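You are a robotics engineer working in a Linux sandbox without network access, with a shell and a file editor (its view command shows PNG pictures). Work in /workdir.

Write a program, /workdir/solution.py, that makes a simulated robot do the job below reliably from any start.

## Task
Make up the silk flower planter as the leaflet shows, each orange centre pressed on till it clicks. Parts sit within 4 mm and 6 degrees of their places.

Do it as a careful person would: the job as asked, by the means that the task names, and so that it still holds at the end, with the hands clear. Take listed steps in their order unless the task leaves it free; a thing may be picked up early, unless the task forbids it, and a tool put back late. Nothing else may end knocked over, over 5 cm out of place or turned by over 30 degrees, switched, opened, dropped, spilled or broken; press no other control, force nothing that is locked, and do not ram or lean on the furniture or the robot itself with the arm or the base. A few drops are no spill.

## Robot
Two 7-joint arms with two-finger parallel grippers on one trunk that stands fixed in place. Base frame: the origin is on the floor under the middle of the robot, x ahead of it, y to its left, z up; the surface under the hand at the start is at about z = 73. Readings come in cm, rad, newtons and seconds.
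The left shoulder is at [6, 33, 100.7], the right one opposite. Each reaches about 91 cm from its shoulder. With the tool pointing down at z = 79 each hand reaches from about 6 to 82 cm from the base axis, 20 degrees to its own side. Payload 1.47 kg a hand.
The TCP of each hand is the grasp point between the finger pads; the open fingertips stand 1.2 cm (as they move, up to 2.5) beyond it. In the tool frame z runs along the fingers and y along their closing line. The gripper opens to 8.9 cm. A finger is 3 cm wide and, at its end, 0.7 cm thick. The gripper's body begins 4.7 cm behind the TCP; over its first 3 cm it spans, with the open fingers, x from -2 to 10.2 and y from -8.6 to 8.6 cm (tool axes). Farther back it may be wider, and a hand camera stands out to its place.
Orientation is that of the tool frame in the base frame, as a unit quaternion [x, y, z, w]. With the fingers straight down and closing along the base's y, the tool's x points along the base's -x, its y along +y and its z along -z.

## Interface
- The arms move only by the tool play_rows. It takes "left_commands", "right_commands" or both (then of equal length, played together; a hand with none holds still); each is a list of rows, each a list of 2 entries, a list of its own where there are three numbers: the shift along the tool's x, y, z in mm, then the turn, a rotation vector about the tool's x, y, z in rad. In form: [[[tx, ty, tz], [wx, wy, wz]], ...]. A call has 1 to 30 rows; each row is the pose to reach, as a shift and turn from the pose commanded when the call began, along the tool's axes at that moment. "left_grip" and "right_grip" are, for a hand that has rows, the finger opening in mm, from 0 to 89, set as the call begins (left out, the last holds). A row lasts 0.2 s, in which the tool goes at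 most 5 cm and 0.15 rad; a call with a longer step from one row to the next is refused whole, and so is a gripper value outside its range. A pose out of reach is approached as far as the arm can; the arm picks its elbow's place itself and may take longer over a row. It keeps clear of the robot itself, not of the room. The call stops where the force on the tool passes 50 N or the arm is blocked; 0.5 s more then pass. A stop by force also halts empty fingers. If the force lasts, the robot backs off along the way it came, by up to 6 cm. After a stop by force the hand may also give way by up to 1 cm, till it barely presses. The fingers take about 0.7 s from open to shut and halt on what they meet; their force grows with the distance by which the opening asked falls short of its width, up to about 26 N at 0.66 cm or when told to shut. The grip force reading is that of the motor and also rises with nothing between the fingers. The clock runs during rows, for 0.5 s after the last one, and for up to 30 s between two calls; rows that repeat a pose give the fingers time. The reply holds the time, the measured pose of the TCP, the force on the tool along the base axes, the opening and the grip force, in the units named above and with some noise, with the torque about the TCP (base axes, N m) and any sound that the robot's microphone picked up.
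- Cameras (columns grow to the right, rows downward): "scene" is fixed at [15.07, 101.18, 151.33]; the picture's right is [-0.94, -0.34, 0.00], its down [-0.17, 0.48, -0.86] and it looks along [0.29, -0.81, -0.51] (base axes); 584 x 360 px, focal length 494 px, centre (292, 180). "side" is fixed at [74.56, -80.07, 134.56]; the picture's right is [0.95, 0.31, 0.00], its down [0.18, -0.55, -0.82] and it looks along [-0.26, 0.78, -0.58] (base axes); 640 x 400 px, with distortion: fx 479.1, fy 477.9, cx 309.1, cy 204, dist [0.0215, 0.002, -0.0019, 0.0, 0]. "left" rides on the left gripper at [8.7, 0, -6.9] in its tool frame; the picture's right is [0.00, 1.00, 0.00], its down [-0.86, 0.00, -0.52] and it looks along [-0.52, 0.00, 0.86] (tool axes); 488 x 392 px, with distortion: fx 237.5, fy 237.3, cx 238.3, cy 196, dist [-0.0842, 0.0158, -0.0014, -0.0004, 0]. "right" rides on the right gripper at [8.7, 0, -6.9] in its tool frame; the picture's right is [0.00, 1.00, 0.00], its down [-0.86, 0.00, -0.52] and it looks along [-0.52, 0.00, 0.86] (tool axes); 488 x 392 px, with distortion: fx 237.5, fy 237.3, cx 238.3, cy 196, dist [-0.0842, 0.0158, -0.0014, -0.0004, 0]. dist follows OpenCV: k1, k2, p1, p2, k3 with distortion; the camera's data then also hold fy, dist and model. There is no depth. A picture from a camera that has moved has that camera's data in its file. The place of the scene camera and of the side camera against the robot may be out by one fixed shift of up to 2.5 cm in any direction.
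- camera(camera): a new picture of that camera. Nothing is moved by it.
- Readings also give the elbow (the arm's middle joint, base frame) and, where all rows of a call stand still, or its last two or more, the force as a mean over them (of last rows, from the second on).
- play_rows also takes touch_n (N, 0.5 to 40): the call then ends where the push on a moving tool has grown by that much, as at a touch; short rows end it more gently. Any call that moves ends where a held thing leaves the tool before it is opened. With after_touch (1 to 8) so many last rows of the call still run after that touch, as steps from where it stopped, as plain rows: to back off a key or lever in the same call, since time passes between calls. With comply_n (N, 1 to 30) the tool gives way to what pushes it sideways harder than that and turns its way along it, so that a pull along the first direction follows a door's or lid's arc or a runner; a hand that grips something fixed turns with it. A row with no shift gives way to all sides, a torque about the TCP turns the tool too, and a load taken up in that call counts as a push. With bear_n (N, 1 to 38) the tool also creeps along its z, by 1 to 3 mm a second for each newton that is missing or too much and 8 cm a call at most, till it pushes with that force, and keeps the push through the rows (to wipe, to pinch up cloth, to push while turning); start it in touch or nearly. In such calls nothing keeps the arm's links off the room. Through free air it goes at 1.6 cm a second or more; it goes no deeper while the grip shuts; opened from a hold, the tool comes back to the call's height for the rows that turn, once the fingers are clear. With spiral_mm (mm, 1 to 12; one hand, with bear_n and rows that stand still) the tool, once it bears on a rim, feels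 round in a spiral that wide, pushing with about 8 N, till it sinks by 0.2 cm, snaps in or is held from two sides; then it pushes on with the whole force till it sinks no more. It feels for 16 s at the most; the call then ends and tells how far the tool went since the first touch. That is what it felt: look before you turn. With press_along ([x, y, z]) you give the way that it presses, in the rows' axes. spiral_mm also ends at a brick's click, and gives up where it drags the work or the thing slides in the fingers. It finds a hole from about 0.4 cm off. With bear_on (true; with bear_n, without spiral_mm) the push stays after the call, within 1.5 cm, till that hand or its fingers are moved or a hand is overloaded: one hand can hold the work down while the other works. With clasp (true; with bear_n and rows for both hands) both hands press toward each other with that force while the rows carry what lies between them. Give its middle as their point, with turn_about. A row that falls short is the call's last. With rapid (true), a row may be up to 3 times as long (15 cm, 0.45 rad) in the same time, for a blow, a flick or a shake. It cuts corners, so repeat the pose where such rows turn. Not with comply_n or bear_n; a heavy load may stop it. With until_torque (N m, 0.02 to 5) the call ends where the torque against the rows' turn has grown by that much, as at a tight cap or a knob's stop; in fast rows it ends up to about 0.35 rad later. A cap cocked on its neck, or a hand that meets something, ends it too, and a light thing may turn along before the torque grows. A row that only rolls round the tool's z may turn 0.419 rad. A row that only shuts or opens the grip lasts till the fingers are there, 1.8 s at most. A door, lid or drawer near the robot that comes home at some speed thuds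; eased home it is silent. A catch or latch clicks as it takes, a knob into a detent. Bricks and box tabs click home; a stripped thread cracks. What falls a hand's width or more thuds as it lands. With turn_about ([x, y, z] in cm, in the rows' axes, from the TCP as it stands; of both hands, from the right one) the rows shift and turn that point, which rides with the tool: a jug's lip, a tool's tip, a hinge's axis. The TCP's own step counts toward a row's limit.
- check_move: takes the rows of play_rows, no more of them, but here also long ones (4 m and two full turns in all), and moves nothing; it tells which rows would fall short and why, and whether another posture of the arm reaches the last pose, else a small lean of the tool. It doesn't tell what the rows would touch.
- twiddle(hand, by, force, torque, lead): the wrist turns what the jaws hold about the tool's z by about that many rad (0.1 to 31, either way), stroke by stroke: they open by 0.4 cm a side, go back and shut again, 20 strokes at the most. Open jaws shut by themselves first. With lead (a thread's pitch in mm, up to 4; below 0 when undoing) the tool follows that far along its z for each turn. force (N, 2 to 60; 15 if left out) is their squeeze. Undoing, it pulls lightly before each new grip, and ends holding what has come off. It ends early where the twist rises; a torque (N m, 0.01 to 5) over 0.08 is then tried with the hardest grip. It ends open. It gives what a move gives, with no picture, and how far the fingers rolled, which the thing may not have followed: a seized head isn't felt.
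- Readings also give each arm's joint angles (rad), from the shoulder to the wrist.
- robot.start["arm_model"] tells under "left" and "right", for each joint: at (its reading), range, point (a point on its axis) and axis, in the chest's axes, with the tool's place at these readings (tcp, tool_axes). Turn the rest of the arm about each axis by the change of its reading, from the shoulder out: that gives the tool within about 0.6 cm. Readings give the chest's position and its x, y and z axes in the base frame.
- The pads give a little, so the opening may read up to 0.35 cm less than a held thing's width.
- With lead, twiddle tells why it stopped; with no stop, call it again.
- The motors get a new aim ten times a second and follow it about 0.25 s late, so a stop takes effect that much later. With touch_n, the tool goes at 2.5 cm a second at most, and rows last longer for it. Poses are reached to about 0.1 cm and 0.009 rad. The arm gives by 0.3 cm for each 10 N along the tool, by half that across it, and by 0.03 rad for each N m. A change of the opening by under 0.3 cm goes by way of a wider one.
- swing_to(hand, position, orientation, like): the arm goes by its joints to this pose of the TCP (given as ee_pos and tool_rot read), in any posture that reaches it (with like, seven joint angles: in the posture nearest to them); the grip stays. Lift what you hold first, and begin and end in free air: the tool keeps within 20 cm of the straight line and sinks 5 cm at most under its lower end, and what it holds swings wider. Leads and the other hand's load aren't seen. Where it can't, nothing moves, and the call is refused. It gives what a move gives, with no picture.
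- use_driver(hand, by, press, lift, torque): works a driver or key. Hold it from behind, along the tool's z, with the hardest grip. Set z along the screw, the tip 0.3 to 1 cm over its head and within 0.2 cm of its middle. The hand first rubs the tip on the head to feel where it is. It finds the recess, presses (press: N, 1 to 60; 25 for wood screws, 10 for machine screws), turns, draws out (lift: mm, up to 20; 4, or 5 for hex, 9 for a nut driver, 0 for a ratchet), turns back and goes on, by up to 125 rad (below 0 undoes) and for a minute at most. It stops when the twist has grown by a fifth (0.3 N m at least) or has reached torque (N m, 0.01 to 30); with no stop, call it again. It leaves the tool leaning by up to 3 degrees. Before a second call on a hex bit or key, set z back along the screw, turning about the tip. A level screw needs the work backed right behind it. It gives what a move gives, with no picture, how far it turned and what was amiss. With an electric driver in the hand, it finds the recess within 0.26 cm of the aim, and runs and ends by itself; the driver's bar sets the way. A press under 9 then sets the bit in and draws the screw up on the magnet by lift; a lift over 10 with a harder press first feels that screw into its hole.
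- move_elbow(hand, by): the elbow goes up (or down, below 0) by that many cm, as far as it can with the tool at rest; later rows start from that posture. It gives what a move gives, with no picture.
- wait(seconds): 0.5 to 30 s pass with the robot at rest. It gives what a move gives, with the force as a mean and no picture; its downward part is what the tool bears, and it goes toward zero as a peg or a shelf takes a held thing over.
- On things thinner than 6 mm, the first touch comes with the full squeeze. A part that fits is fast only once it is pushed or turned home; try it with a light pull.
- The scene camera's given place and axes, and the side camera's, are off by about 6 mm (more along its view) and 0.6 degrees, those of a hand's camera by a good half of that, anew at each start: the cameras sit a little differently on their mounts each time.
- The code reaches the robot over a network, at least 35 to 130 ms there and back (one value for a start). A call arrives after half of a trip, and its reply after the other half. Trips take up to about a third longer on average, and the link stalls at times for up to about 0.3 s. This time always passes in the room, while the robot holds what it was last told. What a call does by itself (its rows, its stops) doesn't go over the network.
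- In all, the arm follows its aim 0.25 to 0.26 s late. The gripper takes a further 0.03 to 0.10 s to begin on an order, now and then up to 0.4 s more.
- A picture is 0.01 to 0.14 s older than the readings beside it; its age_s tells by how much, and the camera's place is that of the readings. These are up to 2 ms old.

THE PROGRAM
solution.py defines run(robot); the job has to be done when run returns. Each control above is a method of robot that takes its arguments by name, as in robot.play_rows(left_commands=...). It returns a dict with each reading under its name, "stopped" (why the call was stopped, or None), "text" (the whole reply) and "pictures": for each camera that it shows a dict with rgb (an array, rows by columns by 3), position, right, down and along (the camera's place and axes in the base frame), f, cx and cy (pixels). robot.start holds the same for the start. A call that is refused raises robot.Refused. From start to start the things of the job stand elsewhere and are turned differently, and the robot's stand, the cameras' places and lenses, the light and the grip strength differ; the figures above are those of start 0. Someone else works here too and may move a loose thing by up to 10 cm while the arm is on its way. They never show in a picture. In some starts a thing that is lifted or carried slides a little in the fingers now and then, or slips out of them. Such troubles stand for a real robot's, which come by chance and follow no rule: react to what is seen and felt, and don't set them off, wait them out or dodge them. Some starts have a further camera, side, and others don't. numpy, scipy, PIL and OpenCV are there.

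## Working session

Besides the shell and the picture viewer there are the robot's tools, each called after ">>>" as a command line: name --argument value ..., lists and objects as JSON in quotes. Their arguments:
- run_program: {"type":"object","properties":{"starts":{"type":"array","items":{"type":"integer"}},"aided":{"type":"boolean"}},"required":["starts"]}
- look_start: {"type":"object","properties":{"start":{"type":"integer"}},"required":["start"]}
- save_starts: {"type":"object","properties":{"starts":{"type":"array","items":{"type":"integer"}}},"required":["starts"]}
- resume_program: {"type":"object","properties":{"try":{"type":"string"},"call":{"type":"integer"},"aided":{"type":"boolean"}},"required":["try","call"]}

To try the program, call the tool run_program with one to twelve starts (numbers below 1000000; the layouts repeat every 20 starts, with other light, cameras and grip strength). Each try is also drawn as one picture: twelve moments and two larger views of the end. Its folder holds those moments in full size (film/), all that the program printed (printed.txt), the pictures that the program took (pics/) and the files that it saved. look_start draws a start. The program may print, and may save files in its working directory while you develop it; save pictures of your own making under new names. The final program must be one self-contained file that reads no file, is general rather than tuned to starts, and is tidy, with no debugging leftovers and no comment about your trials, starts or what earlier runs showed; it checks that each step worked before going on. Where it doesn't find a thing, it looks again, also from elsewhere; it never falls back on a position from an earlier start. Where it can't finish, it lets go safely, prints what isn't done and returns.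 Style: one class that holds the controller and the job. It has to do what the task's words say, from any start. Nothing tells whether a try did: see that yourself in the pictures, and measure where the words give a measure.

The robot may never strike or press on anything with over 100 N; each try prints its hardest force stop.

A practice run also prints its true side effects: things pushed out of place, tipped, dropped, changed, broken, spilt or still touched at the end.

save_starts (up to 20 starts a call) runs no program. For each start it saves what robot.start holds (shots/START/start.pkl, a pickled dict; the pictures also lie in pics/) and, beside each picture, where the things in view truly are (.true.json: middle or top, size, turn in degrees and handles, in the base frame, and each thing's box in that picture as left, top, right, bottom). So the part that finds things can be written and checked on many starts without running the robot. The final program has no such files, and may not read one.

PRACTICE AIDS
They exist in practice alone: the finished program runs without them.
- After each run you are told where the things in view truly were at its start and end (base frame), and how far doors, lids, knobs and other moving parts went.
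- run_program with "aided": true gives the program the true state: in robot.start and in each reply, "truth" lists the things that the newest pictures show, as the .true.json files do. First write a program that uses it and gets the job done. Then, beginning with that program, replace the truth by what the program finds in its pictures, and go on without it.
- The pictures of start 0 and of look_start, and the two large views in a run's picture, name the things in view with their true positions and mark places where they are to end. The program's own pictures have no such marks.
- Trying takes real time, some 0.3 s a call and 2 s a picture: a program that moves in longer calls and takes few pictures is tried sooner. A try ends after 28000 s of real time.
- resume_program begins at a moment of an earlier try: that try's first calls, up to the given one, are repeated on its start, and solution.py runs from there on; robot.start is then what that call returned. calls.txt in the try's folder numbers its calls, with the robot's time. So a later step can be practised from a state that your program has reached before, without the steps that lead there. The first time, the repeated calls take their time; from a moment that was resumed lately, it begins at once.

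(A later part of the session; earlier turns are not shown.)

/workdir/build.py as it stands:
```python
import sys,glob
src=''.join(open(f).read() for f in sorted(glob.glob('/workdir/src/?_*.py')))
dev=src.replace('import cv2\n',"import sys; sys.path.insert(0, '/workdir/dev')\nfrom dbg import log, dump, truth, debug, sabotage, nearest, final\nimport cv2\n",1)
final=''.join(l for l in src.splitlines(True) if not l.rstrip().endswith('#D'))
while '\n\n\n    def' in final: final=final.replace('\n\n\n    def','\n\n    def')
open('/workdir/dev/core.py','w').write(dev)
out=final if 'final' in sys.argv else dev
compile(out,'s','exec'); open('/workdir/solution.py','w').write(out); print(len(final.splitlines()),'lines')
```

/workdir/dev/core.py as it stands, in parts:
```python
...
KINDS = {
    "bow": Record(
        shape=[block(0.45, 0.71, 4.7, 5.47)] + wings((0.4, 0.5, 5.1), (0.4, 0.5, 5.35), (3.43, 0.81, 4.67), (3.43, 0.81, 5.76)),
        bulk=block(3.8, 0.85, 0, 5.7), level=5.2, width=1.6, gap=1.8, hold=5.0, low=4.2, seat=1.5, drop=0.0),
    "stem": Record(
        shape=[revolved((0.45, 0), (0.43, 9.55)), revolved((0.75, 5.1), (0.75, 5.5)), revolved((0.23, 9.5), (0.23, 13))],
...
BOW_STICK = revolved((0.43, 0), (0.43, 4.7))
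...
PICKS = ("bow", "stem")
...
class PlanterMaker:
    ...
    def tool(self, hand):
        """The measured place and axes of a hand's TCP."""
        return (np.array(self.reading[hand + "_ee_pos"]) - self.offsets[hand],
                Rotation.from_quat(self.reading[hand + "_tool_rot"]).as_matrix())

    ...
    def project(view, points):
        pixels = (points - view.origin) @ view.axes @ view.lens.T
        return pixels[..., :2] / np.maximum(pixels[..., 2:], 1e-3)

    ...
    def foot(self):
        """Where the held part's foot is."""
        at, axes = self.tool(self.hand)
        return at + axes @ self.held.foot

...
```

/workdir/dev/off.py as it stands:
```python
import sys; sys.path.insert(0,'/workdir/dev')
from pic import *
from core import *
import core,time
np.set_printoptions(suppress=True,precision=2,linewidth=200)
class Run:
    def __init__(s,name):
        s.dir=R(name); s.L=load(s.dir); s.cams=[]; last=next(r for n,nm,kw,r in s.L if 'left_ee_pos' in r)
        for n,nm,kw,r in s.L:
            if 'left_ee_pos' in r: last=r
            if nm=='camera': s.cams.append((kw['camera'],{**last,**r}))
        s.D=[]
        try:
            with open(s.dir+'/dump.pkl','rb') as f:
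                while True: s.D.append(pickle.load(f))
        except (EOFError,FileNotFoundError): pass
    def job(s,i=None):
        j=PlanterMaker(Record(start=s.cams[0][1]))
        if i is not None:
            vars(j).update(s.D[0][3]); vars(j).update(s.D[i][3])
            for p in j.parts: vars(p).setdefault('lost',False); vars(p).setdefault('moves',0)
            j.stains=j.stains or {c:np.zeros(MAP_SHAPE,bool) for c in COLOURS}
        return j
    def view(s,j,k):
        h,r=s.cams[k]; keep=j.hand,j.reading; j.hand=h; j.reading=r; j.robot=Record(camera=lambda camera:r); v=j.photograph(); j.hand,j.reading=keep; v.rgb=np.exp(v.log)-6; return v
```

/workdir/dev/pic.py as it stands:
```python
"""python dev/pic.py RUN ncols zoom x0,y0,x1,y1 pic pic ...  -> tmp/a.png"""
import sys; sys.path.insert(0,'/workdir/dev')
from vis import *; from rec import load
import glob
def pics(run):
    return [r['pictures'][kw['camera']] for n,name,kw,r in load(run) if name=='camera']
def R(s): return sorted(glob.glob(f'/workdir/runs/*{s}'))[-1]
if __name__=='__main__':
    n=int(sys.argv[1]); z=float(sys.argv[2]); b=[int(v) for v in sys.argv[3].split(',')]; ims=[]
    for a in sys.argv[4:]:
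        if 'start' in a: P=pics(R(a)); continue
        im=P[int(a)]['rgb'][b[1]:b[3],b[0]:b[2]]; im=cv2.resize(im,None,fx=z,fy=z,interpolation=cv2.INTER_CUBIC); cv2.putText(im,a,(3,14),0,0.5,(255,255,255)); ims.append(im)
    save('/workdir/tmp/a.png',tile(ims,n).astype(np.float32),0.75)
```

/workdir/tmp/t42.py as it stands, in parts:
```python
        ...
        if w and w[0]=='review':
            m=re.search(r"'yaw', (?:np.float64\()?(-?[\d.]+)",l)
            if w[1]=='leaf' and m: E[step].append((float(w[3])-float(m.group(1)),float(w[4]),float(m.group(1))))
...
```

```bash
cd /workdir; grep -v "^  #" runs/021_start842/log.txt | sed -n '8,75p' | grep -v "WAYS" | cut -c1-150 | sed 's/  */ /g; s/over seat [^ ]* over entry//' | head -70; python dev/pic.py 3 1 0,0,488,392 021_start842 44 45 63 64 88 98
```

```text
PLAN bow ['bow'] [29.5 24.1 73. ] left -24 0
 inspect bow [-0.03 -0.03 0. ] 0.3 0.85
 grasp [ 29.6 24.1 80.1 62.2 -24. 0. ] 3.3
 last look 1.0 0.0
 setting bow [ 47.3 -13.3 81.7 89.7 -24. 0. ] 0.5
SABOTAGE bow [-9.8 16.6 6.1] 22
MISHAP the red bow slipped out of the fingers
 BLOB bow [35.6 5. 74.9] 104 3
 BLOB bow [64.3 2.7 77.6] 19 3
 BLOB bow [32.9 40.6 74.9] 10 3
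 FOUND bow [39.9 7.1 73.1] tilt 70 None 0.64 TRUE None
PLAN small [] [33. 9. 73.] left 0 0
 inspect small [-0.14 -0.09 0. ] 0.0 0.81
 grasp [ 32.8 8.8 76.3 -20. 0. 0. ] 3.8
 last look 1.0 0.0
 set down [ 30. -12.1 76.4 20. -0. 0. ] part pitch 0 rise 0
PLAN bow ['bow'] [39.9 7.1 73.1] left 0 90
 grasp [35.4 5. 75.9 3.9 15. 0. ] 5.9
 last look 0.5 0.39
 setting bow [ 46.4 -13.3 80.6 179.7 -54.2 0. ] 1.1
 ring [0.05 0.02 0. ] 0.15
 slip [0. 0. 0.] w 6.98
 probe [0. 0.] foot [0.03 0.05]  0.42 
 probe [-0.05 -0.02] foot [ 0.04 -0.15]  0.4 
 probe [-0.07 -0.05] foot [-0.07 -0.06]  0.38 
 probe [ 0.05 -0.05] foot [0.1 0.06]  0.32 
 probe [ 0.13 -0.05] foot [ 0.24 -0.12]  0.26 
 probe [0.35 0.03] foot [0.42 0.01]  0.21 
 probe [0.33 0.03] foot [0.47 0.04]  0.08 
 probe [0.38 0.1 ] foot [0.43 0.11]  -0.04 
 probe [0.38 0.13] foot [0.56 0.11]  -0.13 
 probe [0.43 0.15] foot [0.51 0.08]  -0.25 
 probe [0.48 0.18] foot [0.61 0.16]  -0.44 
 probe [0.5 0.2] foot [0.67 0.26]  -0.76 
 probe [0.53 0.23] foot [0.58 0.28]  -0.85 
 probe [0. 0.] foot [0.03 0.1 ]  -2.28 
 TRUE []
MISHAP the red bow is not in its place
 BLOB bow [ 48.7 -13.8 78.6] 121 3
 FOUND bow [ 43.7 -14.9 78.5] tilt 91 None 0.72 TRUE None
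PLAN bow ['bow'] [ 43.7 -14.9 78.5] left 0 90
 grasp [ 48.2 -14. 80.5 12.9 -25. 0. ] 6.4
 last look 0.86 0.0
 set down [ 34.4 10. 75.9 40. -24.2 0. ] part pitch 66 rise 0
 BLOB bow [30.5 40.5 75.3] 142 3
 BLOB bow [34.8 10.4 74. ] 86 3
 FOUND bow [31. 7.1 73.3] tilt 84 None 0.64 TRUE None
PLAN bow ['bow'] [31. 7.1 73.3] left 0 90
 grasp [ 34.7 10.1 75.7 40.2 -35. 0. ] 4.5
 last look 1.0 0.0
 setting bow [ 45.3 -13.4 80.5 -0.3 49.1 0. ] 1.1
 ring [0.03 0.01 0. ] 0.17
 slip [ 0. -0.07 -0. ] w 7.2
 probe [0. 0.] foot [-0.05 0.05]  0.25 
 probe [ 0.05 -0.02] foot [ 0.13 -0.08]  0.24 
 probe [ 0.03 -0.02] foot [ 0.09 -0.04]  0.23 
 probe [-0.02 -0.07] foot [ 0.01 -0.09]  0.18 
 probe [-0.1 -0.12] foot [-0.03 -0.13]  0.15 
 probe [-0.15 -0.1 ] foot [-0.02 -0.15]  0.16 
 probe [-0.15 -0.1 ] foot [-0.04 -0.04]  0.14 
 probe [-0.17 -0.1 ] foot [-0.18 -0.04]  0.11 
 probe [-0.2 -0.17] foot [-0.15 -0.19]  0.09 
```

View /workdir/tmp/a.png

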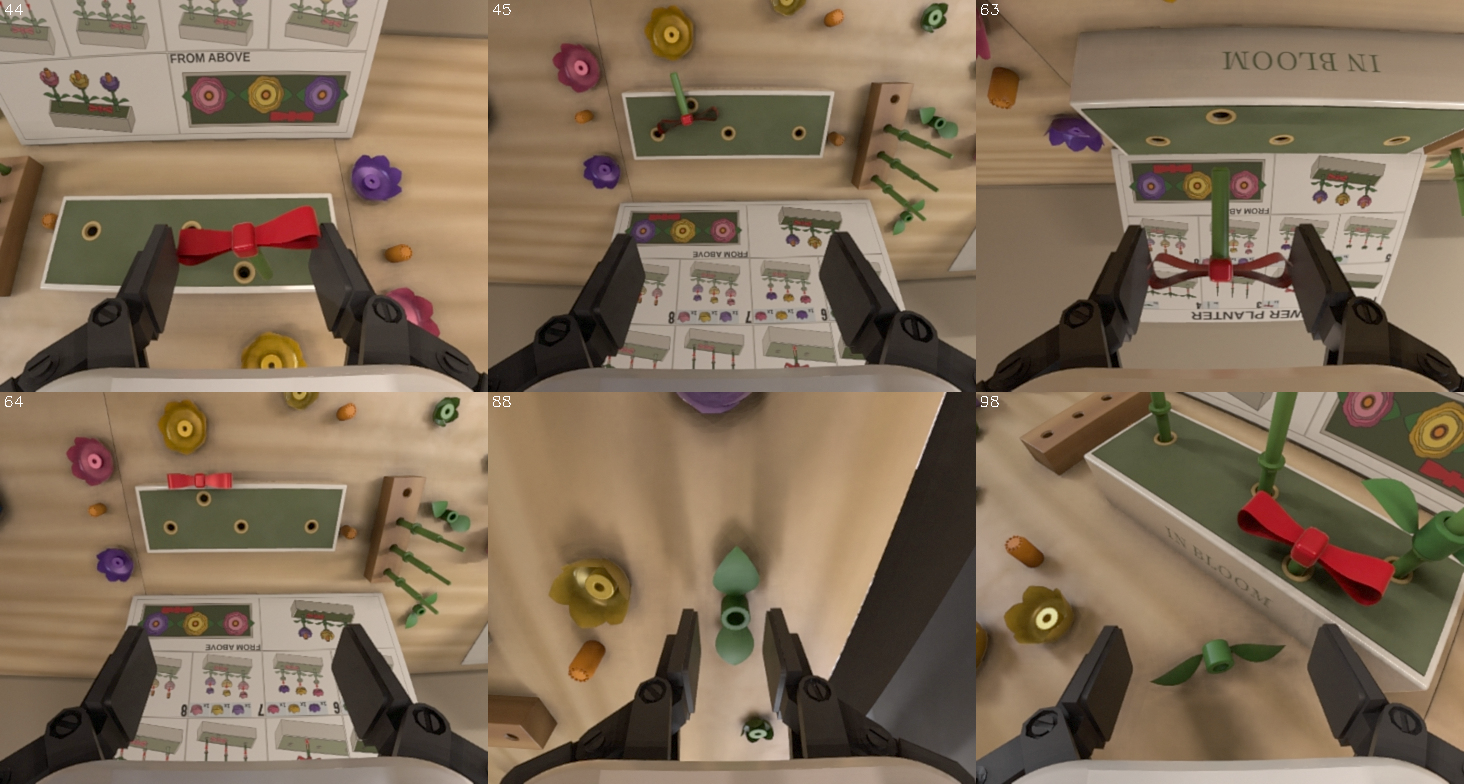

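```bash
cd /workdir; for r in 020_start609 021_start1029 021_start886 020_start630 016_start309 016_start330; do echo == $r; grep -A12 "^PLAN leaf \[\]\|^PLAN leaf.*\[\(76\|81\)\." runs/$r/log.txt | grep -v "pic\|last look" | cut -c1-170 | sed 's/  */ /g' | head -11; done; python dev/pic.py 3 1 0,0,488,392 021_start1029 52 53 57 021_start886 51 52 020_start609 43
```

```text
== 020_start609
PLAN leaf [] [60.4 31.4 73. ] left 24 90
 #211 t373 r n18 [34.01, -54.06, 103.91] F [0.1, -0.5, 0.9] w 8.88 {'right_grip': 89.0} 
 #213 t377 l n14 [60.11, 33.94, 85.23] F [-0.5, -0.3, 0.5] w 8.85 {'left_grip': 89.0} 
 inspect leaf [0. 0.03 0. ] -0.2 0.85
 grasp [ 60.5 31.8 75.1 100.4 24. 0. ] 7.5
 #216 t379 l n8 [60.48, 31.68, 76.54] F [0.1, 0.2, 0.5] w 8.85 {'left_grip': 89.0} 
 #217 t380 l n1 [60.56, 31.74, 76.7] F [0.5, -0.2, -1.0] w 8.85 
 #219 t382 l n6 [60.66, 31.87, 75.06] F [0.2, -0.6, 0.2] w 8.85 {'touch_n': 4} 
 #220 t383 l n1 [60.65, 31.89, 75.06] F [-0.5, 0.2, 1.0] w 8.85 
 #221 t383 l n1 [60.64, 31.76, 75.19] F [-0.7, -0.4, 0.8] w 8.85 
--
== 021_start1029
PLAN leaf [] [60.4 31.4 73. ] left 24 90
 #220 t402 r n18 [34.03, -54.0, 103.9] F [0.6, -0.3, -0.3] w 8.88 {'right_grip': 89.0} 
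 #222 t405 l n13 [60.03, 34.0, 85.23] F [-0.5, 0.4, -0.5] w 8.9 {'left_grip': 89.0} 
 inspect leaf [-0.04 0.08 0. ] -0.1 0.85
 grasp [ 60.4 31.9 75.1 100.5 24. 0. ] 7.5
 #225 t408 l n8 [60.33, 31.88, 76.69] F [0.2, -0.2, -0.6] w 8.9 {'left_grip': 89.0} 
 #227 t410 l n6 [60.31, 31.94, 75.09] F [-0.6, 0.0, -0.3] w 8.9 {'touch_n': 4} 
 #228 t411 l n1 [60.31, 31.93, 75.11] F [-0.3, -0.4, 0.3] w 8.9 
 #229 t412 l n1 [60.42, 31.88, 75.09] F [0.4, 0.0, 0.1] w 8.9 
 #230 t413 l n1 [60.43, 31.83, 75.12] F [-0.6, -0.4, 2.1] w 8.38 {'left_grip': 0.0} 
--
== 021_start886
PLAN leaf [] [55.4 35.1 73.1] left 16 90
 #251 t462 l n12 [56.27, 37.66, 85.31] F [0.1, -0.1, -0.1] w 8.87 {'left_grip': 89.0} 
 inspect leaf [0.01 0.06 0. ] 0.2 0.85
 grasp [55.6 35.4 75.1 71.5 16. 0. ] 5.3
 #254 t465 l n7 [55.75, 35.48, 76.64] F [0.3, 0.1, 0.2] w 8.87 {'left_grip': 89.0} 
 #256 t467 l n6 [55.68, 35.58, 74.91] F [-0.4, -0.3, 0.1] w 8.87 {'touch_n': 4} 
 #257 t468 l n1 [55.76, 35.51, 74.96] F [-0.2, -0.2, 0.1] w 8.37 {'left_grip': 0.0} 
 #258 t470 l n6 [55.71, 35.48, 77.94] F [1.1, 0.6, 1.0] w 8.37 
 set down [36.3 13.7 75.2 40. 16. 0. ] part pitch 16 rise 0
 #260 t476 l n13 [36.32, 13.73, 76.21] F [1.2, -0.5, -0.3] w 8.37 
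--
== 020_start630
PLAN leaf [] [76.4 20.3 73.1] left 16 90
 #260 t502 l n22 [76.43, 20.71, 83.63] F [0.1, -0.9, -0.1] w 8.85 {'left_grip': 89.0} 
 inspect leaf [ 0.03 -0.1 0. ] 0.1 0.84
 grasp [ 76.3 19.8 75. 267.4 16. 0. ] 11.0
 #263 t504 l n7 [76.4, 19.81, 76.59] F [0.4, 0.0, 0.5] w 8.85 {'left_grip': 89.0} 
 #264 t505 l n1 [76.4, 19.82, 76.6] F [0.5, 1.1, -0.2] w 8.85 
 #265 t506 l n1 [76.44, 19.94, 76.61] F [-0.4, -0.2, 0.0] w 8.85 
 #267 t508 l n6 [76.28, 19.86, 74.92] F [-0.1, -0.5, 1.0] w 8.85 {'touch_n': 4} 
 #268 t508 l n1 [76.28, 19.86, 74.93] F [-0.3, 0.1, 0.1] w 8.85 
 #269 t509 l n1 [76.39, 19.94, 74.91] F [-0.5, -0.8, 0.3] w 8.85 
== 016_start309
PLAN leaf [] [60.4 31.4 73. ] left 24 90
 #191 t345 r n18 [33.9, -54.03, 103.97] F [0.3, -0.2, -0.4] w 8.86 {'right_grip': 89.0} 
 #193 t349 l n14 [59.89, 33.79, 85.21] F [1.0, -1.0, 0.3] w 8.87 {'left_grip': 89.0} 
 inspect leaf [-0.02 0.09 0. ] -0.5 0.85
 grasp [ 60.4 31.8 75.1 100.1 24. 0. ] 7.5
 #196 t352 l n8 [60.38, 31.78, 76.78] F [0.8, 0.1, 0.0] w 8.87 {'left_grip': 89.0} 
 #197 t353 l n6 [60.44, 31.78, 75.0] F [-0.1, -0.6, 0.0] w 8.87 {'touch_n': 4} 
 #198 t355 l n1 [60.46, 31.8, 75.04] F [-0.1, 0.1, 0.5] w 8.36 {'left_grip': 0.0} 
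 #199 t357 l n6 [60.4, 31.74, 78.08] F [-0.3, 0.0, -0.7] w 8.36 
 set down [43.9 -1.5 75.2 10. 24. 0. ] part pitch 24 rise 0
 #201 t366 l n20 [43.99, -1.68, 76.33] F [-0.1, -1.1, 0.4] w 8.28 
== 016_start330
```

View /workdir/tmp/a.png

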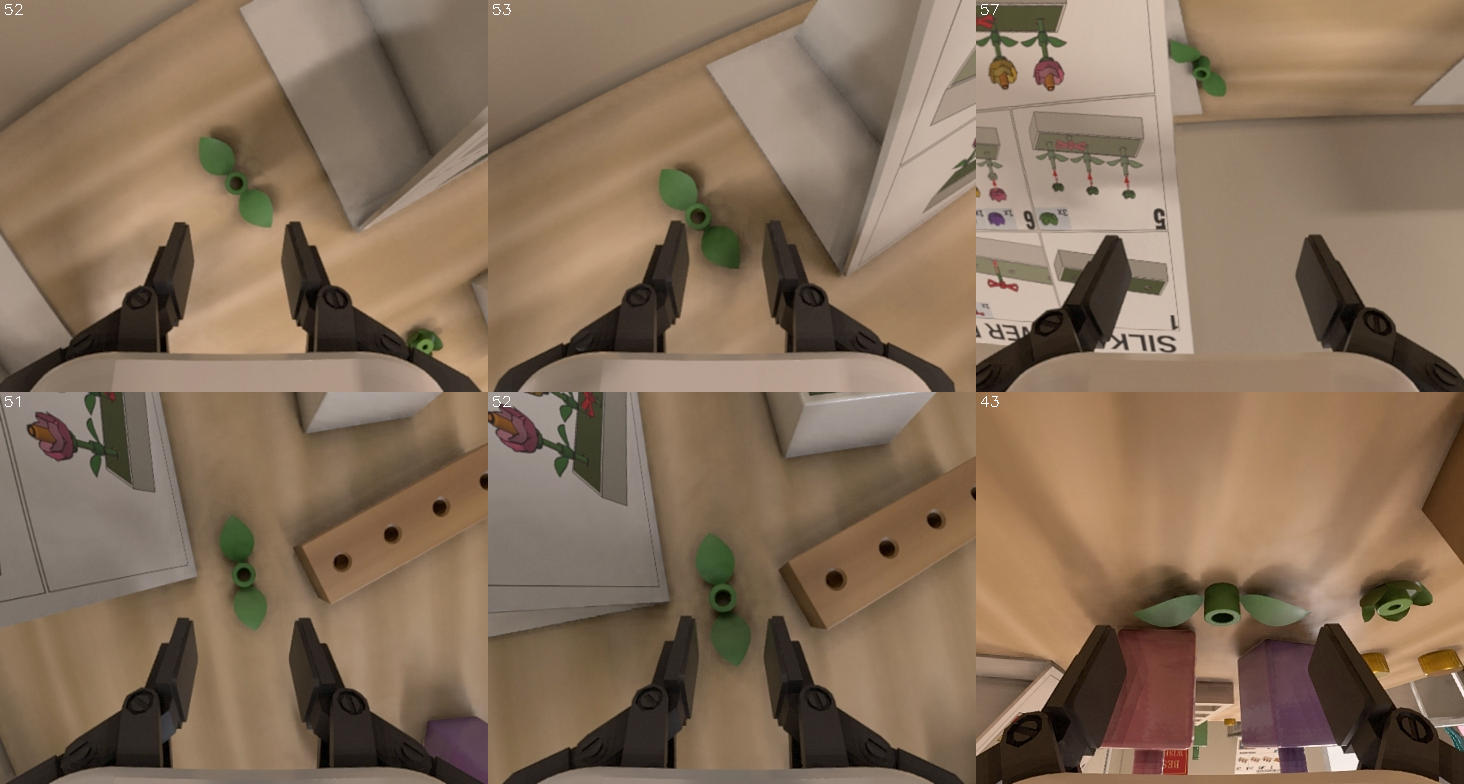

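```bash
cd /workdir; for r in 020_start609 021_start1029 016_start309; do echo == $r; grep -A22 "^PLAN leaf.*\[81\." runs/$r/log.txt | grep -v "pic\|last look" | cut -c1-190 | sed 's/  */ /g' | head -16; done; grep -A16 "^PLAN leaf.*-38 12" runs/021_start886/log.txt | grep -v "pic\|last look" | cut -c1-150 | sed 's/  */ /g' | tail -7
```

```text
== 020_start609
PLAN leaf [] [81.5 25.2 73. ] left -45 38
 #259 t463 r n16 [33.73, -54.2, 103.94] F [-0.4, 0.0, 0.6] w 8.88 {'right_grip': 89.0} 
 #261 t469 l n23 [78.26, 26.74, 80.84] F [-0.3, -0.4, 0.1] w 5.0 {'left_grip': 50.0} 
 inspect leaf [-0.01 0. 0. ] -0.3 0.83
 grasp [ 77.7 25.3 76. 149.9 -45. 0. ] 13.0
 #264 t471 l n6 [77.63, 25.31, 77.67] F [0.1, 0.2, 0.1] w 4.18 {'left_grip': 41.6} 
 #265 t472 l n1 [77.78, 25.26, 77.63] F [-0.6, -0.6, -0.8] w 4.18 
 #267 t474 l n7 [77.75, 25.43, 76.1] F [0.3, 0.5, -0.1] w 4.18 {'touch_n': 4} 
 #268 t474 l n1 [77.74, 25.41, 76.1] F [0.0, -1.1, -0.8] w 4.18 
 #269 t475 l n1 [77.8, 25.33, 75.96] F [0.3, -0.1, -0.2] w 4.18 
 #270 t476 l n1 [77.82, 25.36, 75.99] F [1.6, 0.1, 0.8] w 2.38 {'left_grip': 0.0} 
 #271 t478 l n6 [77.85, 25.21, 79.0] F [-0.3, -0.1, -0.8] w 2.38 
 set down [ 44.7 1.6 76.1 70. -45. 0. ] part pitch -45 rise 0
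 #273 t488 l n24 [44.72, 1.75, 77.11] F [0.2, 0.3, 0.2] w 2.38 
 #274 t492 l n17 [44.77, 1.48, 76.04] F [0.2, 0.3, 0.3] w 2.38 {'touch_n': 2.5} stopped in row 14 (left hand): touch; 
 #275 t493 l n3 [44.72, 1.55, 76.02] F [-0.5, -0.5, -0.5] w 3.16 {'left_grip': 31.799999999999997} 
== 021_start1029
PLAN leaf [] [81.5 25.2 73. ] left -45 38
 #260 t491 r n16 [34.0, -54.01, 103.83] F [0.0, 0.1, 0.3] w 8.88 {'right_grip': 89.0} 
 #262 t495 l n17 [78.03, 27.05, 80.87] F [0.5, 0.0, -1.2] w 4.98 {'left_grip': 50.0} 
 inspect leaf [-0.02 0.01 0. ] -0.5 0.84
 grasp [ 77.7 25.3 76. 150. -45. 0. ] 13.0
 #265 t497 l n6 [77.59, 25.41, 77.78] F [-0.3, 0.3, 0.7] w 4.18 {'left_grip': 41.6} 
 #266 t498 l n1 [77.66, 25.35, 77.79] F [-0.6, -0.1, -0.2] w 4.18 
 #268 t500 l n7 [77.62, 25.34, 75.96] F [0.9, 0.1, 0.2] w 4.18 {'touch_n': 4} 
 #269 t502 l n1 [77.63, 25.35, 76.02] F [-0.2, 0.1, 1.0] w 2.4 {'left_grip': 0.0} 
 #270 t503 l n6 [77.64, 25.22, 77.24] F [0.9, 0.0, 0.5] w 0.0 stopped in row 4 (left hand): the held thing left the tool; the commanded pose is now the measured one 
MISHAP the green leaf slipped out of the fingers
 #272 t508 l n20 [66.6, 23.41, 93.01] F [0.0, -0.1, 1.3] w 8.88 {'left_grip': 89.0} 
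 #273 t510 l n6 [73.89, 21.94, 96.1] F [-0.3, -0.7, 0.0] w 8.88 {'left_grip': 89.0} 
 #276 t512 l n5 [75.24, 21.12, 97.93] F [-0.4, -0.4, 0.3] w 8.88 {'left_grip': 89.0} 
 #279 t517 l n23 [71.94, 24.55, 97.41] F [-0.2, -0.1, 0.6] w 8.88 {'left_grip': 89.0} 
 #282 t523 l n20 [73.44, 22.68, 93.37] F [0.2, 0.3, 0.7] w 8.88 {'left_grip': 89.0} 
== 016_start309
 #312 t570 l n1 [64.97, 29.22, 76.02] F [-0.2, 0.0, 0.5] w 2.39 {'left_grip': 0.0} 
 #313 t572 l n6 [64.97, 29.15, 78.95] F [-0.3, 0.4, 0.3] w 2.39 
 set down [ 37.7 15.2 76.3 30. -38. 0. ] part pitch -38 rise 0
 #315 t576 l n6 [49.21, 24.55, 79.53] F [-0.5, -0.3, -0.2] w 2.39 
 #316 t578 l n3 [49.25, 24.75, 80.05] F [-0.2, 0.9, 0.1] w 2.39 
 #317 t579 l n4 [49.26, 24.62, 79.98] F [0.1, 0.6, -0.6] w 2.39 
SABOTAGE leaf [-7.5 17.2 4.7] -11
```

```bash
cd /workdir; sed -n '266,272p' runs/021_start1029/calls.txt | cut -c1-150; cat > solution.py <<'E'
import numpy as np, cv2
from scipy.spatial.transform import Rotation as R
def run(robot):
    last=[robot.start]
    def pic(n):
        p=robot.camera(camera='left')['pictures']['left']['rgb']; cv2.imwrite(n+'.png',np.asarray(p)[...,::-1])
    def go(d,n=1,grip=None):
        A=R.from_quat(last[0]['left_tool_rot']).as_matrix()
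        kw={} if grip is None else {'left_grip':grip}
        r=robot.play_rows(left_commands=[[(10*np.array(d)*(i+1)/n@A).tolist(),[0,0,0]] for i in range(n)],**kw); last[0]=r
        print(r['left_ee_pos'],r['left_grip_width'],r['left_ft_force'],r['left_gripper_force'],r['stopped'])
    pic('m0'); go([0,0,0],1,0); pic('m1'); go([0,0,0],5); pic('m2'); go([0,0,0.5],3); pic('m3'); go([0,0,0.7],3); pic('m4'); go([0,0,2],3); pic('m5')
E
```

```text
266 498.1 s play_rows
267 498.3 s camera
268 500.3 s play_rows
269 501.6 s play_rows
270 502.8 s play_rows
271 503.2 s check_move
272 507.8 s play_rows
```

>>> resume_program --try "021_start1029" --call 268

```text
start 1029: the program ran to its end; ended at 494 s after 11 calls; force stops 0; side effects: none; picture: runs/022_start1029/film.png
truly, at the start (base frame, cm): flower planter middle [59.3, -1.0, 75.4], turned -90.0 degrees; flower stem middle [47.4, 19.1, 80.0], turned -63.0 degrees; leaf pair middle [48.6, 2.7, 73.7], turned -31.0 degrees; flower calyx middle [52.2, 29.8, 73.5], turned 138.0 degrees; large pink petal cup middle [72.8, -28.8, 74.0], turned -180.0 degrees; small pink petal cup middle [65.2, -30.5, 74.0], turned 125.0 degrees; flower stem middle [50.8, 20.9, 80.0], turned -63.0 degrees; leaf pair middle [81.4, 25.2, 73.7], turned 8.0 degrees; flower calyx middle [60.7, 17.9, 73.5], turned -48.0 degrees; large yellow petal cup middle [47.9, -13.2, 74.0], turned -148.0 degrees; small yellow petal cup middle [52.1, -22.5, 74.0], turned 123.0 degrees; flower stem middle [54.1, 22.6, 80.0], turned -63.0 degrees; leaf pair middle [60.4, 31.4, 73.7], turned 10.0 degrees; flower calyx middle [35.4, 18.7, 73.5], turned -170.0 degrees; large purple petal cup middle [66.1, -18.7, 74.0], turned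 -97.0 degrees; small purple petal cup middle [42.5, -23.5, 74.0], turned -98.0 degrees
truly, at the end (base frame, cm): flower planter middle [59.3, -1.0, 75.4], turned -90.0 degrees; flower stem middle [60.1, 7.8, 81.0], turned -59.0 degrees; leaf pair middle [44.2, -2.9, 73.9], turned -30.0 degrees; flower calyx middle [52.2, 29.8, 73.5], turned 138.0 degrees; large pink petal cup middle [72.8, -28.8, 74.0], turned -180.0 degrees; small pink petal cup middle [65.2, -30.5, 74.0], turned 125.0 degrees; flower stem middle [60.1, -1.0, 81.0], turned -65.0 degrees; leaf pair middle [83.7, 22.6, 73.7], turned -59.0 degrees; flower calyx middle [60.7, 17.9, 73.5], turned -48.0 degrees; large yellow petal cup middle [47.9, -13.2, 74.0], turned -148.0 degrees; small yellow petal cup middle [52.1, -22.5, 74.0], turned 123.0 degrees; flower stem middle [60.1, -9.8, 81.0], turned -62.0 degrees; leaf pair middle [43.3, -0.3, 74.0], turned -96.0 degrees; flower calyx middle [35.4, 18.7, 73.5], turned -170.0 degrees; large purple petal cup middle [66.1, -18.7, 74.0], turned -97.0 degrees; small purple petal cup middle [42.5, -23.5, 74.0], turned -98.0 degrees
[77.67, 25.31, 76.03] 2.39 [-0.5, -0.2, 1.7] 27.9 None
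[77.66, 25.31, 76.03] 2.39 [1.7, -0.8, 1.8] 27.8 None
[77.58, 25.42, 76.46] 0.02 [1.0, 0.0, 0.1] 23.0 stopped in row 3 (left hand): the held thing left the tool; the commanded pose is now the measured one
[77.55, 25.38, 77.12] 0.02 [-0.6, -0.3, -0.5] 22.8 None
[77.55, 25.39, 79.04] 0.02 [-0.4, -0.3, -0.1] 22.3 None
```

```bash
cd /workdir; python -c "
import cv2,numpy as np
ims=[cv2.resize(cv2.imread(f'runs/022_start1029/m{i}.png')[110:320,140:350],None,fx=2,fy=2,interpolation=cv2.INTER_CUBIC) for i in (0,1,3)]
cv2.imwrite('tmp/a.png',np.hstack(ims))"
```

```text
(no output)
```

View /workdir/tmp/a.png

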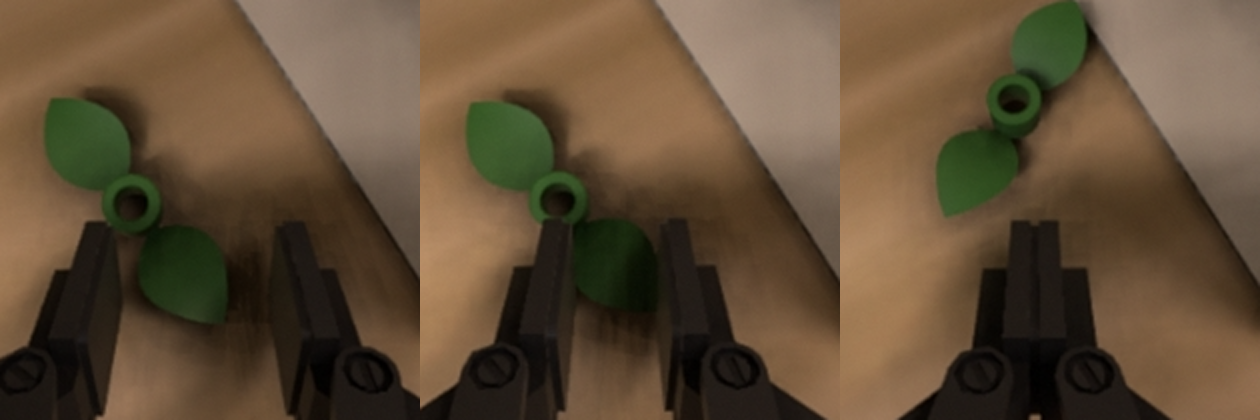

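```bash
cd /workdir; cat > solution.py <<'E'
import numpy as np, cv2
from scipy.spatial.transform import Rotation as R
def run(robot):
    last=[robot.start]
    def pic(n):
        p=robot.camera(camera='left')['pictures']['left']['rgb']; cv2.imwrite(n+'.png',np.asarray(p)[...,::-1])
    def go(d,n=1,grip=None):
        A=R.from_quat(last[0]['left_tool_rot']).as_matrix()
        kw={} if grip is None else {'left_grip':grip}
        r=robot.play_rows(left_commands=[[(10*np.array(d)*(i+1)/n@A).tolist(),[0,0,0]] for i in range(n)],**kw); last[0]=r
        print(d,grip,r['left_ee_pos'],r['left_grip_width'],r['left_ft_force'],r['left_gripper_force'],r['stopped'])
    f=np.array([0.87,-0.5,0])
    go([0,0,0],3,22); pic('m0'); go([0,0,3],4); pic('m1'); go([0,0,-3],8); go([0,0,0],3,41); pic('m2')
    go((0.45*f).tolist(),2); go([0,0,0],1,0); pic('m3'); go([0,0,3],4); pic('m4'); go([-8,0,0],3); pic('m5')
E
```

```text
(no output)
```

>>> resume_program --try "021_start1029" --call 268

```text
start 1029: the program ran to its end; ended at 498 s after 14 calls; force stops 0; side effects: flo leaves1 is still touched; picture: runs/023_start1029/film.png
truly, at the start (base frame, cm): flower planter middle [59.3, -1.0, 75.4], turned -90.0 degrees; flower stem middle [47.4, 19.1, 80.0], turned -63.0 degrees; leaf pair middle [48.6, 2.7, 73.7], turned -31.0 degrees; flower calyx middle [52.2, 29.8, 73.5], turned 138.0 degrees; large pink petal cup middle [72.8, -28.8, 74.0], turned -180.0 degrees; small pink petal cup middle [65.2, -30.5, 74.0], turned 125.0 degrees; flower stem middle [50.8, 20.9, 80.0], turned -63.0 degrees; leaf pair middle [81.4, 25.2, 73.7], turned 8.0 degrees; flower calyx middle [60.7, 17.9, 73.5], turned -48.0 degrees; large yellow petal cup middle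 [47.9, -13.2, 74.0], turned -148.0 degrees; small yellow petal cup middle [52.1, -22.5, 74.0], turned 123.0 degrees; flower stem middle [54.1, 22.6, 80.0], turned -63.0 degrees; leaf pair middle [60.4, 31.4, 73.7], turned 10.0 degrees; flower calyx middle [35.4, 18.7, 73.5], turned -170.0 degrees; large purple petal cup middle [66.1, -18.7, 74.0], turned -97.0 degrees; small purple petal cup middle [42.5, -23.5, 74.0], turned -98.0 degrees
truly, at the end (base frame, cm): flower planter middle [59.3, -1.0, 75.4], turned -90.0 degrees; flower stem middle [60.1, 7.8, 81.0], turned -59.0 degrees; leaf pair middle [44.2, -2.9, 73.9], turned -30.0 degrees; flower calyx middle [52.2, 29.8, 73.5], turned 138.0 degrees; large pink petal cup middle [72.8, -28.8, 74.0], turned -180.0 degrees; small pink petal cup middle [65.2, -30.5, 74.0], turned 125.0 degrees; flower stem middle [60.1, -1.0, 81.0], turned -65.0 degrees; leaf pair middle [73.3, 25.1, 76.7], turned 14.0 degrees; flower calyx middle [60.7, 17.9, 73.5], turned -48.0 degrees; large yellow petal cup middle [47.9, -13.2, 74.0], turned -148.0 degrees; small yellow petal cup middle [52.1, -22.5, 74.0], turned 123.0 degrees; flower stem middle [60.1, -9.8, 81.0], turned -62.0 degrees; leaf pair middle [43.3, -0.3, 74.0], turned -96.0 degrees; large purple petal cup middle [66.1, -18.7, 74.0], turned -97.0 degrees; small purple petal cup middle [42.5, -23.5, 74.0], turned -98.0 degrees; bow pick middle [56.7, -5.4, 77.5], turned 90.0 degrees
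[0, 0, 0] 22 [77.66, 25.3, 75.94] 2.48 [0.5, -0.2, 0.4] 10.3 None
[0, 0, 3] None [77.6, 25.26, 78.89] 2.48 [-0.3, 0.0, 0.5] 9.8 None
[0, 0, -3] None [77.6, 25.37, 76.0] 2.48 [0.2, 0.9, 0.4] 10.4 None
[0, 0, 0] 41 [77.6, 25.38, 75.99] 4.08 [-0.2, -0.8, 0.8] 0.0 None
[0.3915, -0.225, 0.0] None [78.03, 25.03, 75.98] 4.08 [0.0, 0.3, -0.6] 0.1 None
[0, 0, 0] 0 [78.09, 25.12, 75.98] 2.57 [0.2, -0.9, 0.5] 27.8 None
[0, 0, 3] None [78.03, 25.16, 78.9] 2.57 [0.6, 0.1, -0.7] 28.2 None
[-8, 0, 0] None [70.0, 25.01, 78.95] 2.57 [-0.2, -1.0, 0.4] 27.8 None
```

```bash
cd /workdir; python -c "
import cv2,numpy as np
ims=[cv2.resize(cv2.imread(f'runs/023_start1029/m{i}.png')[110:320,140:350],None,fx=1.2,fy=1.2,interpolation=cv2.INTER_CUBIC) for i in range(6)]
cv2.imwrite('tmp/a.png',np.hstack(ims))"
```

```text
(no output)
```

View /workdir/tmp/a.png

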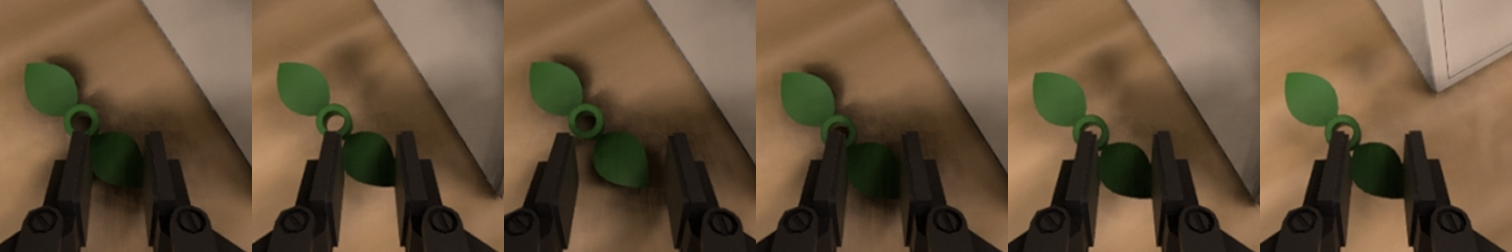

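```bash
cd /workdir; export OMP_NUM_THREADS=1 OPENBLAS_NUM_THREADS=1; cat > tmp/t43.py <<'E'
import sys; sys.path.insert(0,'/workdir/dev')
from off import *
r=Run('021_start842'); last=None; k=-1
for n,nm,kw,rep in r.L:
    if nm=='camera': k+=1
    for t in rep.get('truth',[]) if isinstance(rep,dict) else []:
        if 'planter' in t['name']:
            c=(t['centre'][:2],t['yaw'])
            if c!=last: print(n,k,c)
            last=c
E
python tmp/t43.py; grep -A14 "^PLAN leaf \[\] \[41.7" runs/021_start842/log.txt | cut -c1-170 | sed 's/  */ /g' | tail -11;  grep -A12 "^PLAN stem.*\(49.3 -7.3\|57.4 18.9\)" runs/021_start975/log.txt runs/021_start999/log.txt -h | grep "grasp\|look\|grip': 0" | cut -c1-150;  python dev/pic.py 4 0.8 0,0,488,392 021_start975 42 021_start999 71 021_start932 34 021_start886 107
```

```text
1 -1 ([49.8, -8.9], -90.0)
577 98 ([50.9, -8.8], -87.0)
1281 178 ([50.9, -8.7], -87.0)
  grasp [57.7 -7.2 78.7  1.6  0.   0. ] 12.8
  last look 1.0 0.0
  #240 t431 l n1 [57.8, -7.06, 78.62] F [0.5, 0.2, 0.6] w 0.83 {'left_grip': 0.0}  
  grasp [58.1 27.3 76.  85.9  0.   0. ] 13.0
  last look 1.0 0.0
  #385 t654 l n1 [58.09, 27.46, 76.08] F [0.0, -0.2, -0.4] w 0.88 {'left_grip': 0.0}  
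```

View /workdir/tmp/a.png

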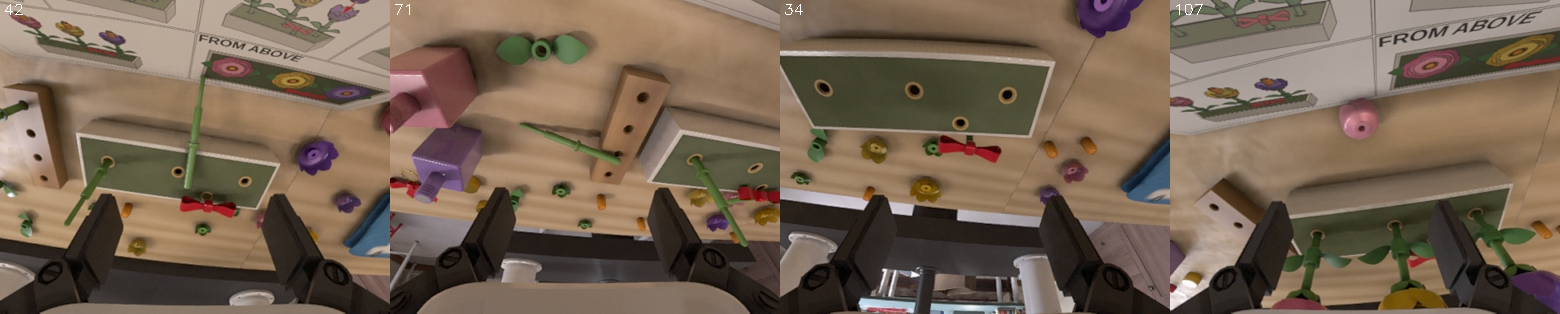

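```bash
cd /workdir; export OMP_NUM_THREADS=1 OPENBLAS_NUM_THREADS=1; python build.py >/dev/null; cat > tmp/t44.py <<'E'
import sys; sys.path.insert(0,'/workdir/dev')
from off import *
tiles=[]
for nm in ('021_start842','021_start999','021_start865','021_start954'):
    r=Run(nm)
    for i,(tag,call,npic,st,kw) in enumerate(r.D):
        if tag=='hover' and kw['part'].kind in PICKS:
            j=r.job(i)
            if j.held.sure: continue
            v=r.view(j,npic-1); at,ax=j.tool(j.hand); A=ax@j.held.axes; f=j.foot()
            c=j.project(v,f+3*A[:,2]); z=2.0; M=np.c_[z*np.eye(2),-z*c+[150,150]]
            t=cv2.warpAffine(np.clip(v.rgb*1.2,0,255).astype(np.uint8),M,(300,300),flags=cv2.INTER_CUBIC)
            for piece in KINDS[kw['part'].kind].shape+[BOW_STICK]*(kw['part'].kind=='bow'):
                p=z*(j.project(v,f+piece@A.T)-c)+[150,150]; cv2.polylines(t,[cv2.convexHull(np.rint(p).astype(np.int32))],True,(0,255,255),1)
            cv2.putText(t,f'{nm[-3:]} {npic-1} p{j.held.pitch:.0f}',(2,14),0,0.5,(255,255,255)); tiles.append(t)
cv2.imwrite('/workdir/tmp/a.png',np.hstack(tiles[:6])[...,::-1])
E
python tmp/t44.py
```

```text
(no output)
```

View /workdir/tmp/a.png

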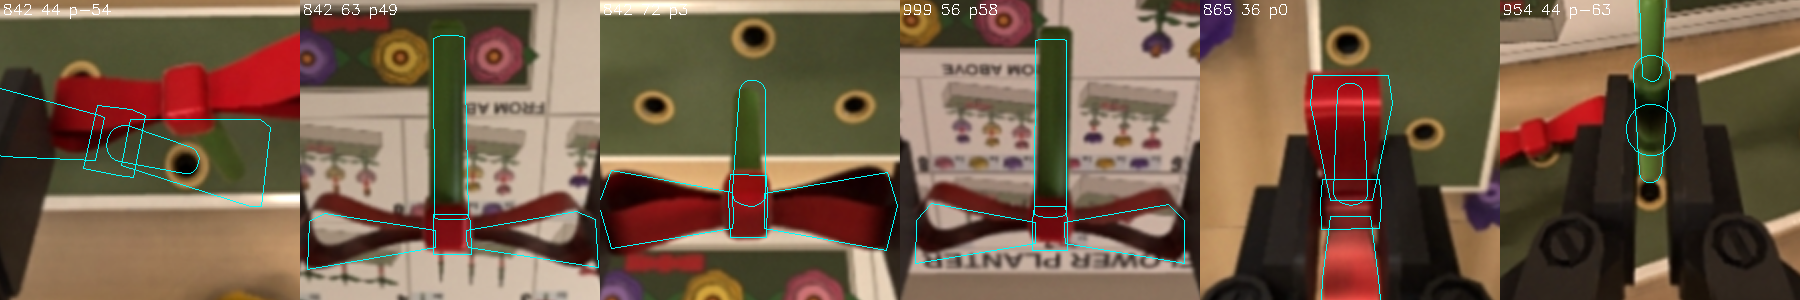

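```bash
cd /workdir; export OMP_NUM_THREADS=1 OPENBLAS_NUM_THREADS=1; grep -h "FOUND" runs/01[4-8]*/log.txt runs/02*/log.txt | sed 's/np.float64//g; s/  */ /g' | awk '{print}' | grep -v "tilt 0 \|tilt 180 " | sed 's/\[[^]]*\] tilt/tilt/; s/None //; s/(\[.*\], //' | cut -c1-90
```

```text
 FOUND leaf tilt 71 0.72 TRUE -0.3, 'yaw', (38.6), 'tilt', 72)
 FOUND bow tilt 84 0.68 TRUE None
 FOUND centre tilt 89 0.76 TRUE None
 FOUND bow tilt 70 0.64 TRUE None
 FOUND bow tilt 91 0.72 TRUE None
 FOUND bow tilt 84 0.64 TRUE None
 FOUND bow tilt 3 0.76 TRUE None
 FOUND leaf tilt 73 0.58 TRUE -0.3, 'yaw', (54.3), 'tilt', 72)
 FOUND leaf tilt 6 0.68 TRUE 7.1, 'yaw', (3.3), 'tilt', 0)
 FOUND leaf tilt 19 0.74 TRUE -1.2, 'yaw', (-48.7), 'tilt', 20)
 FOUND bow tilt 56 0.76 TRUE None
 FOUND centre tilt 89 0.74 TRUE None
 FOUND stem tilt 88 0.71 TRUE -0.6, 'yaw', (6.5), 'tilt', 87)
 FOUND centre tilt 91 0.81 TRUE None
 FOUND stem tilt 107 0.7 TRUE 2.0, 'yaw', (-46.0), 'tilt', 106)
 FOUND bow tilt 83 0.66 TRUE None
 FOUND stem tilt 105 0.77 TRUE -0.7, 'yaw', (41.8), 'tilt', 106)
```

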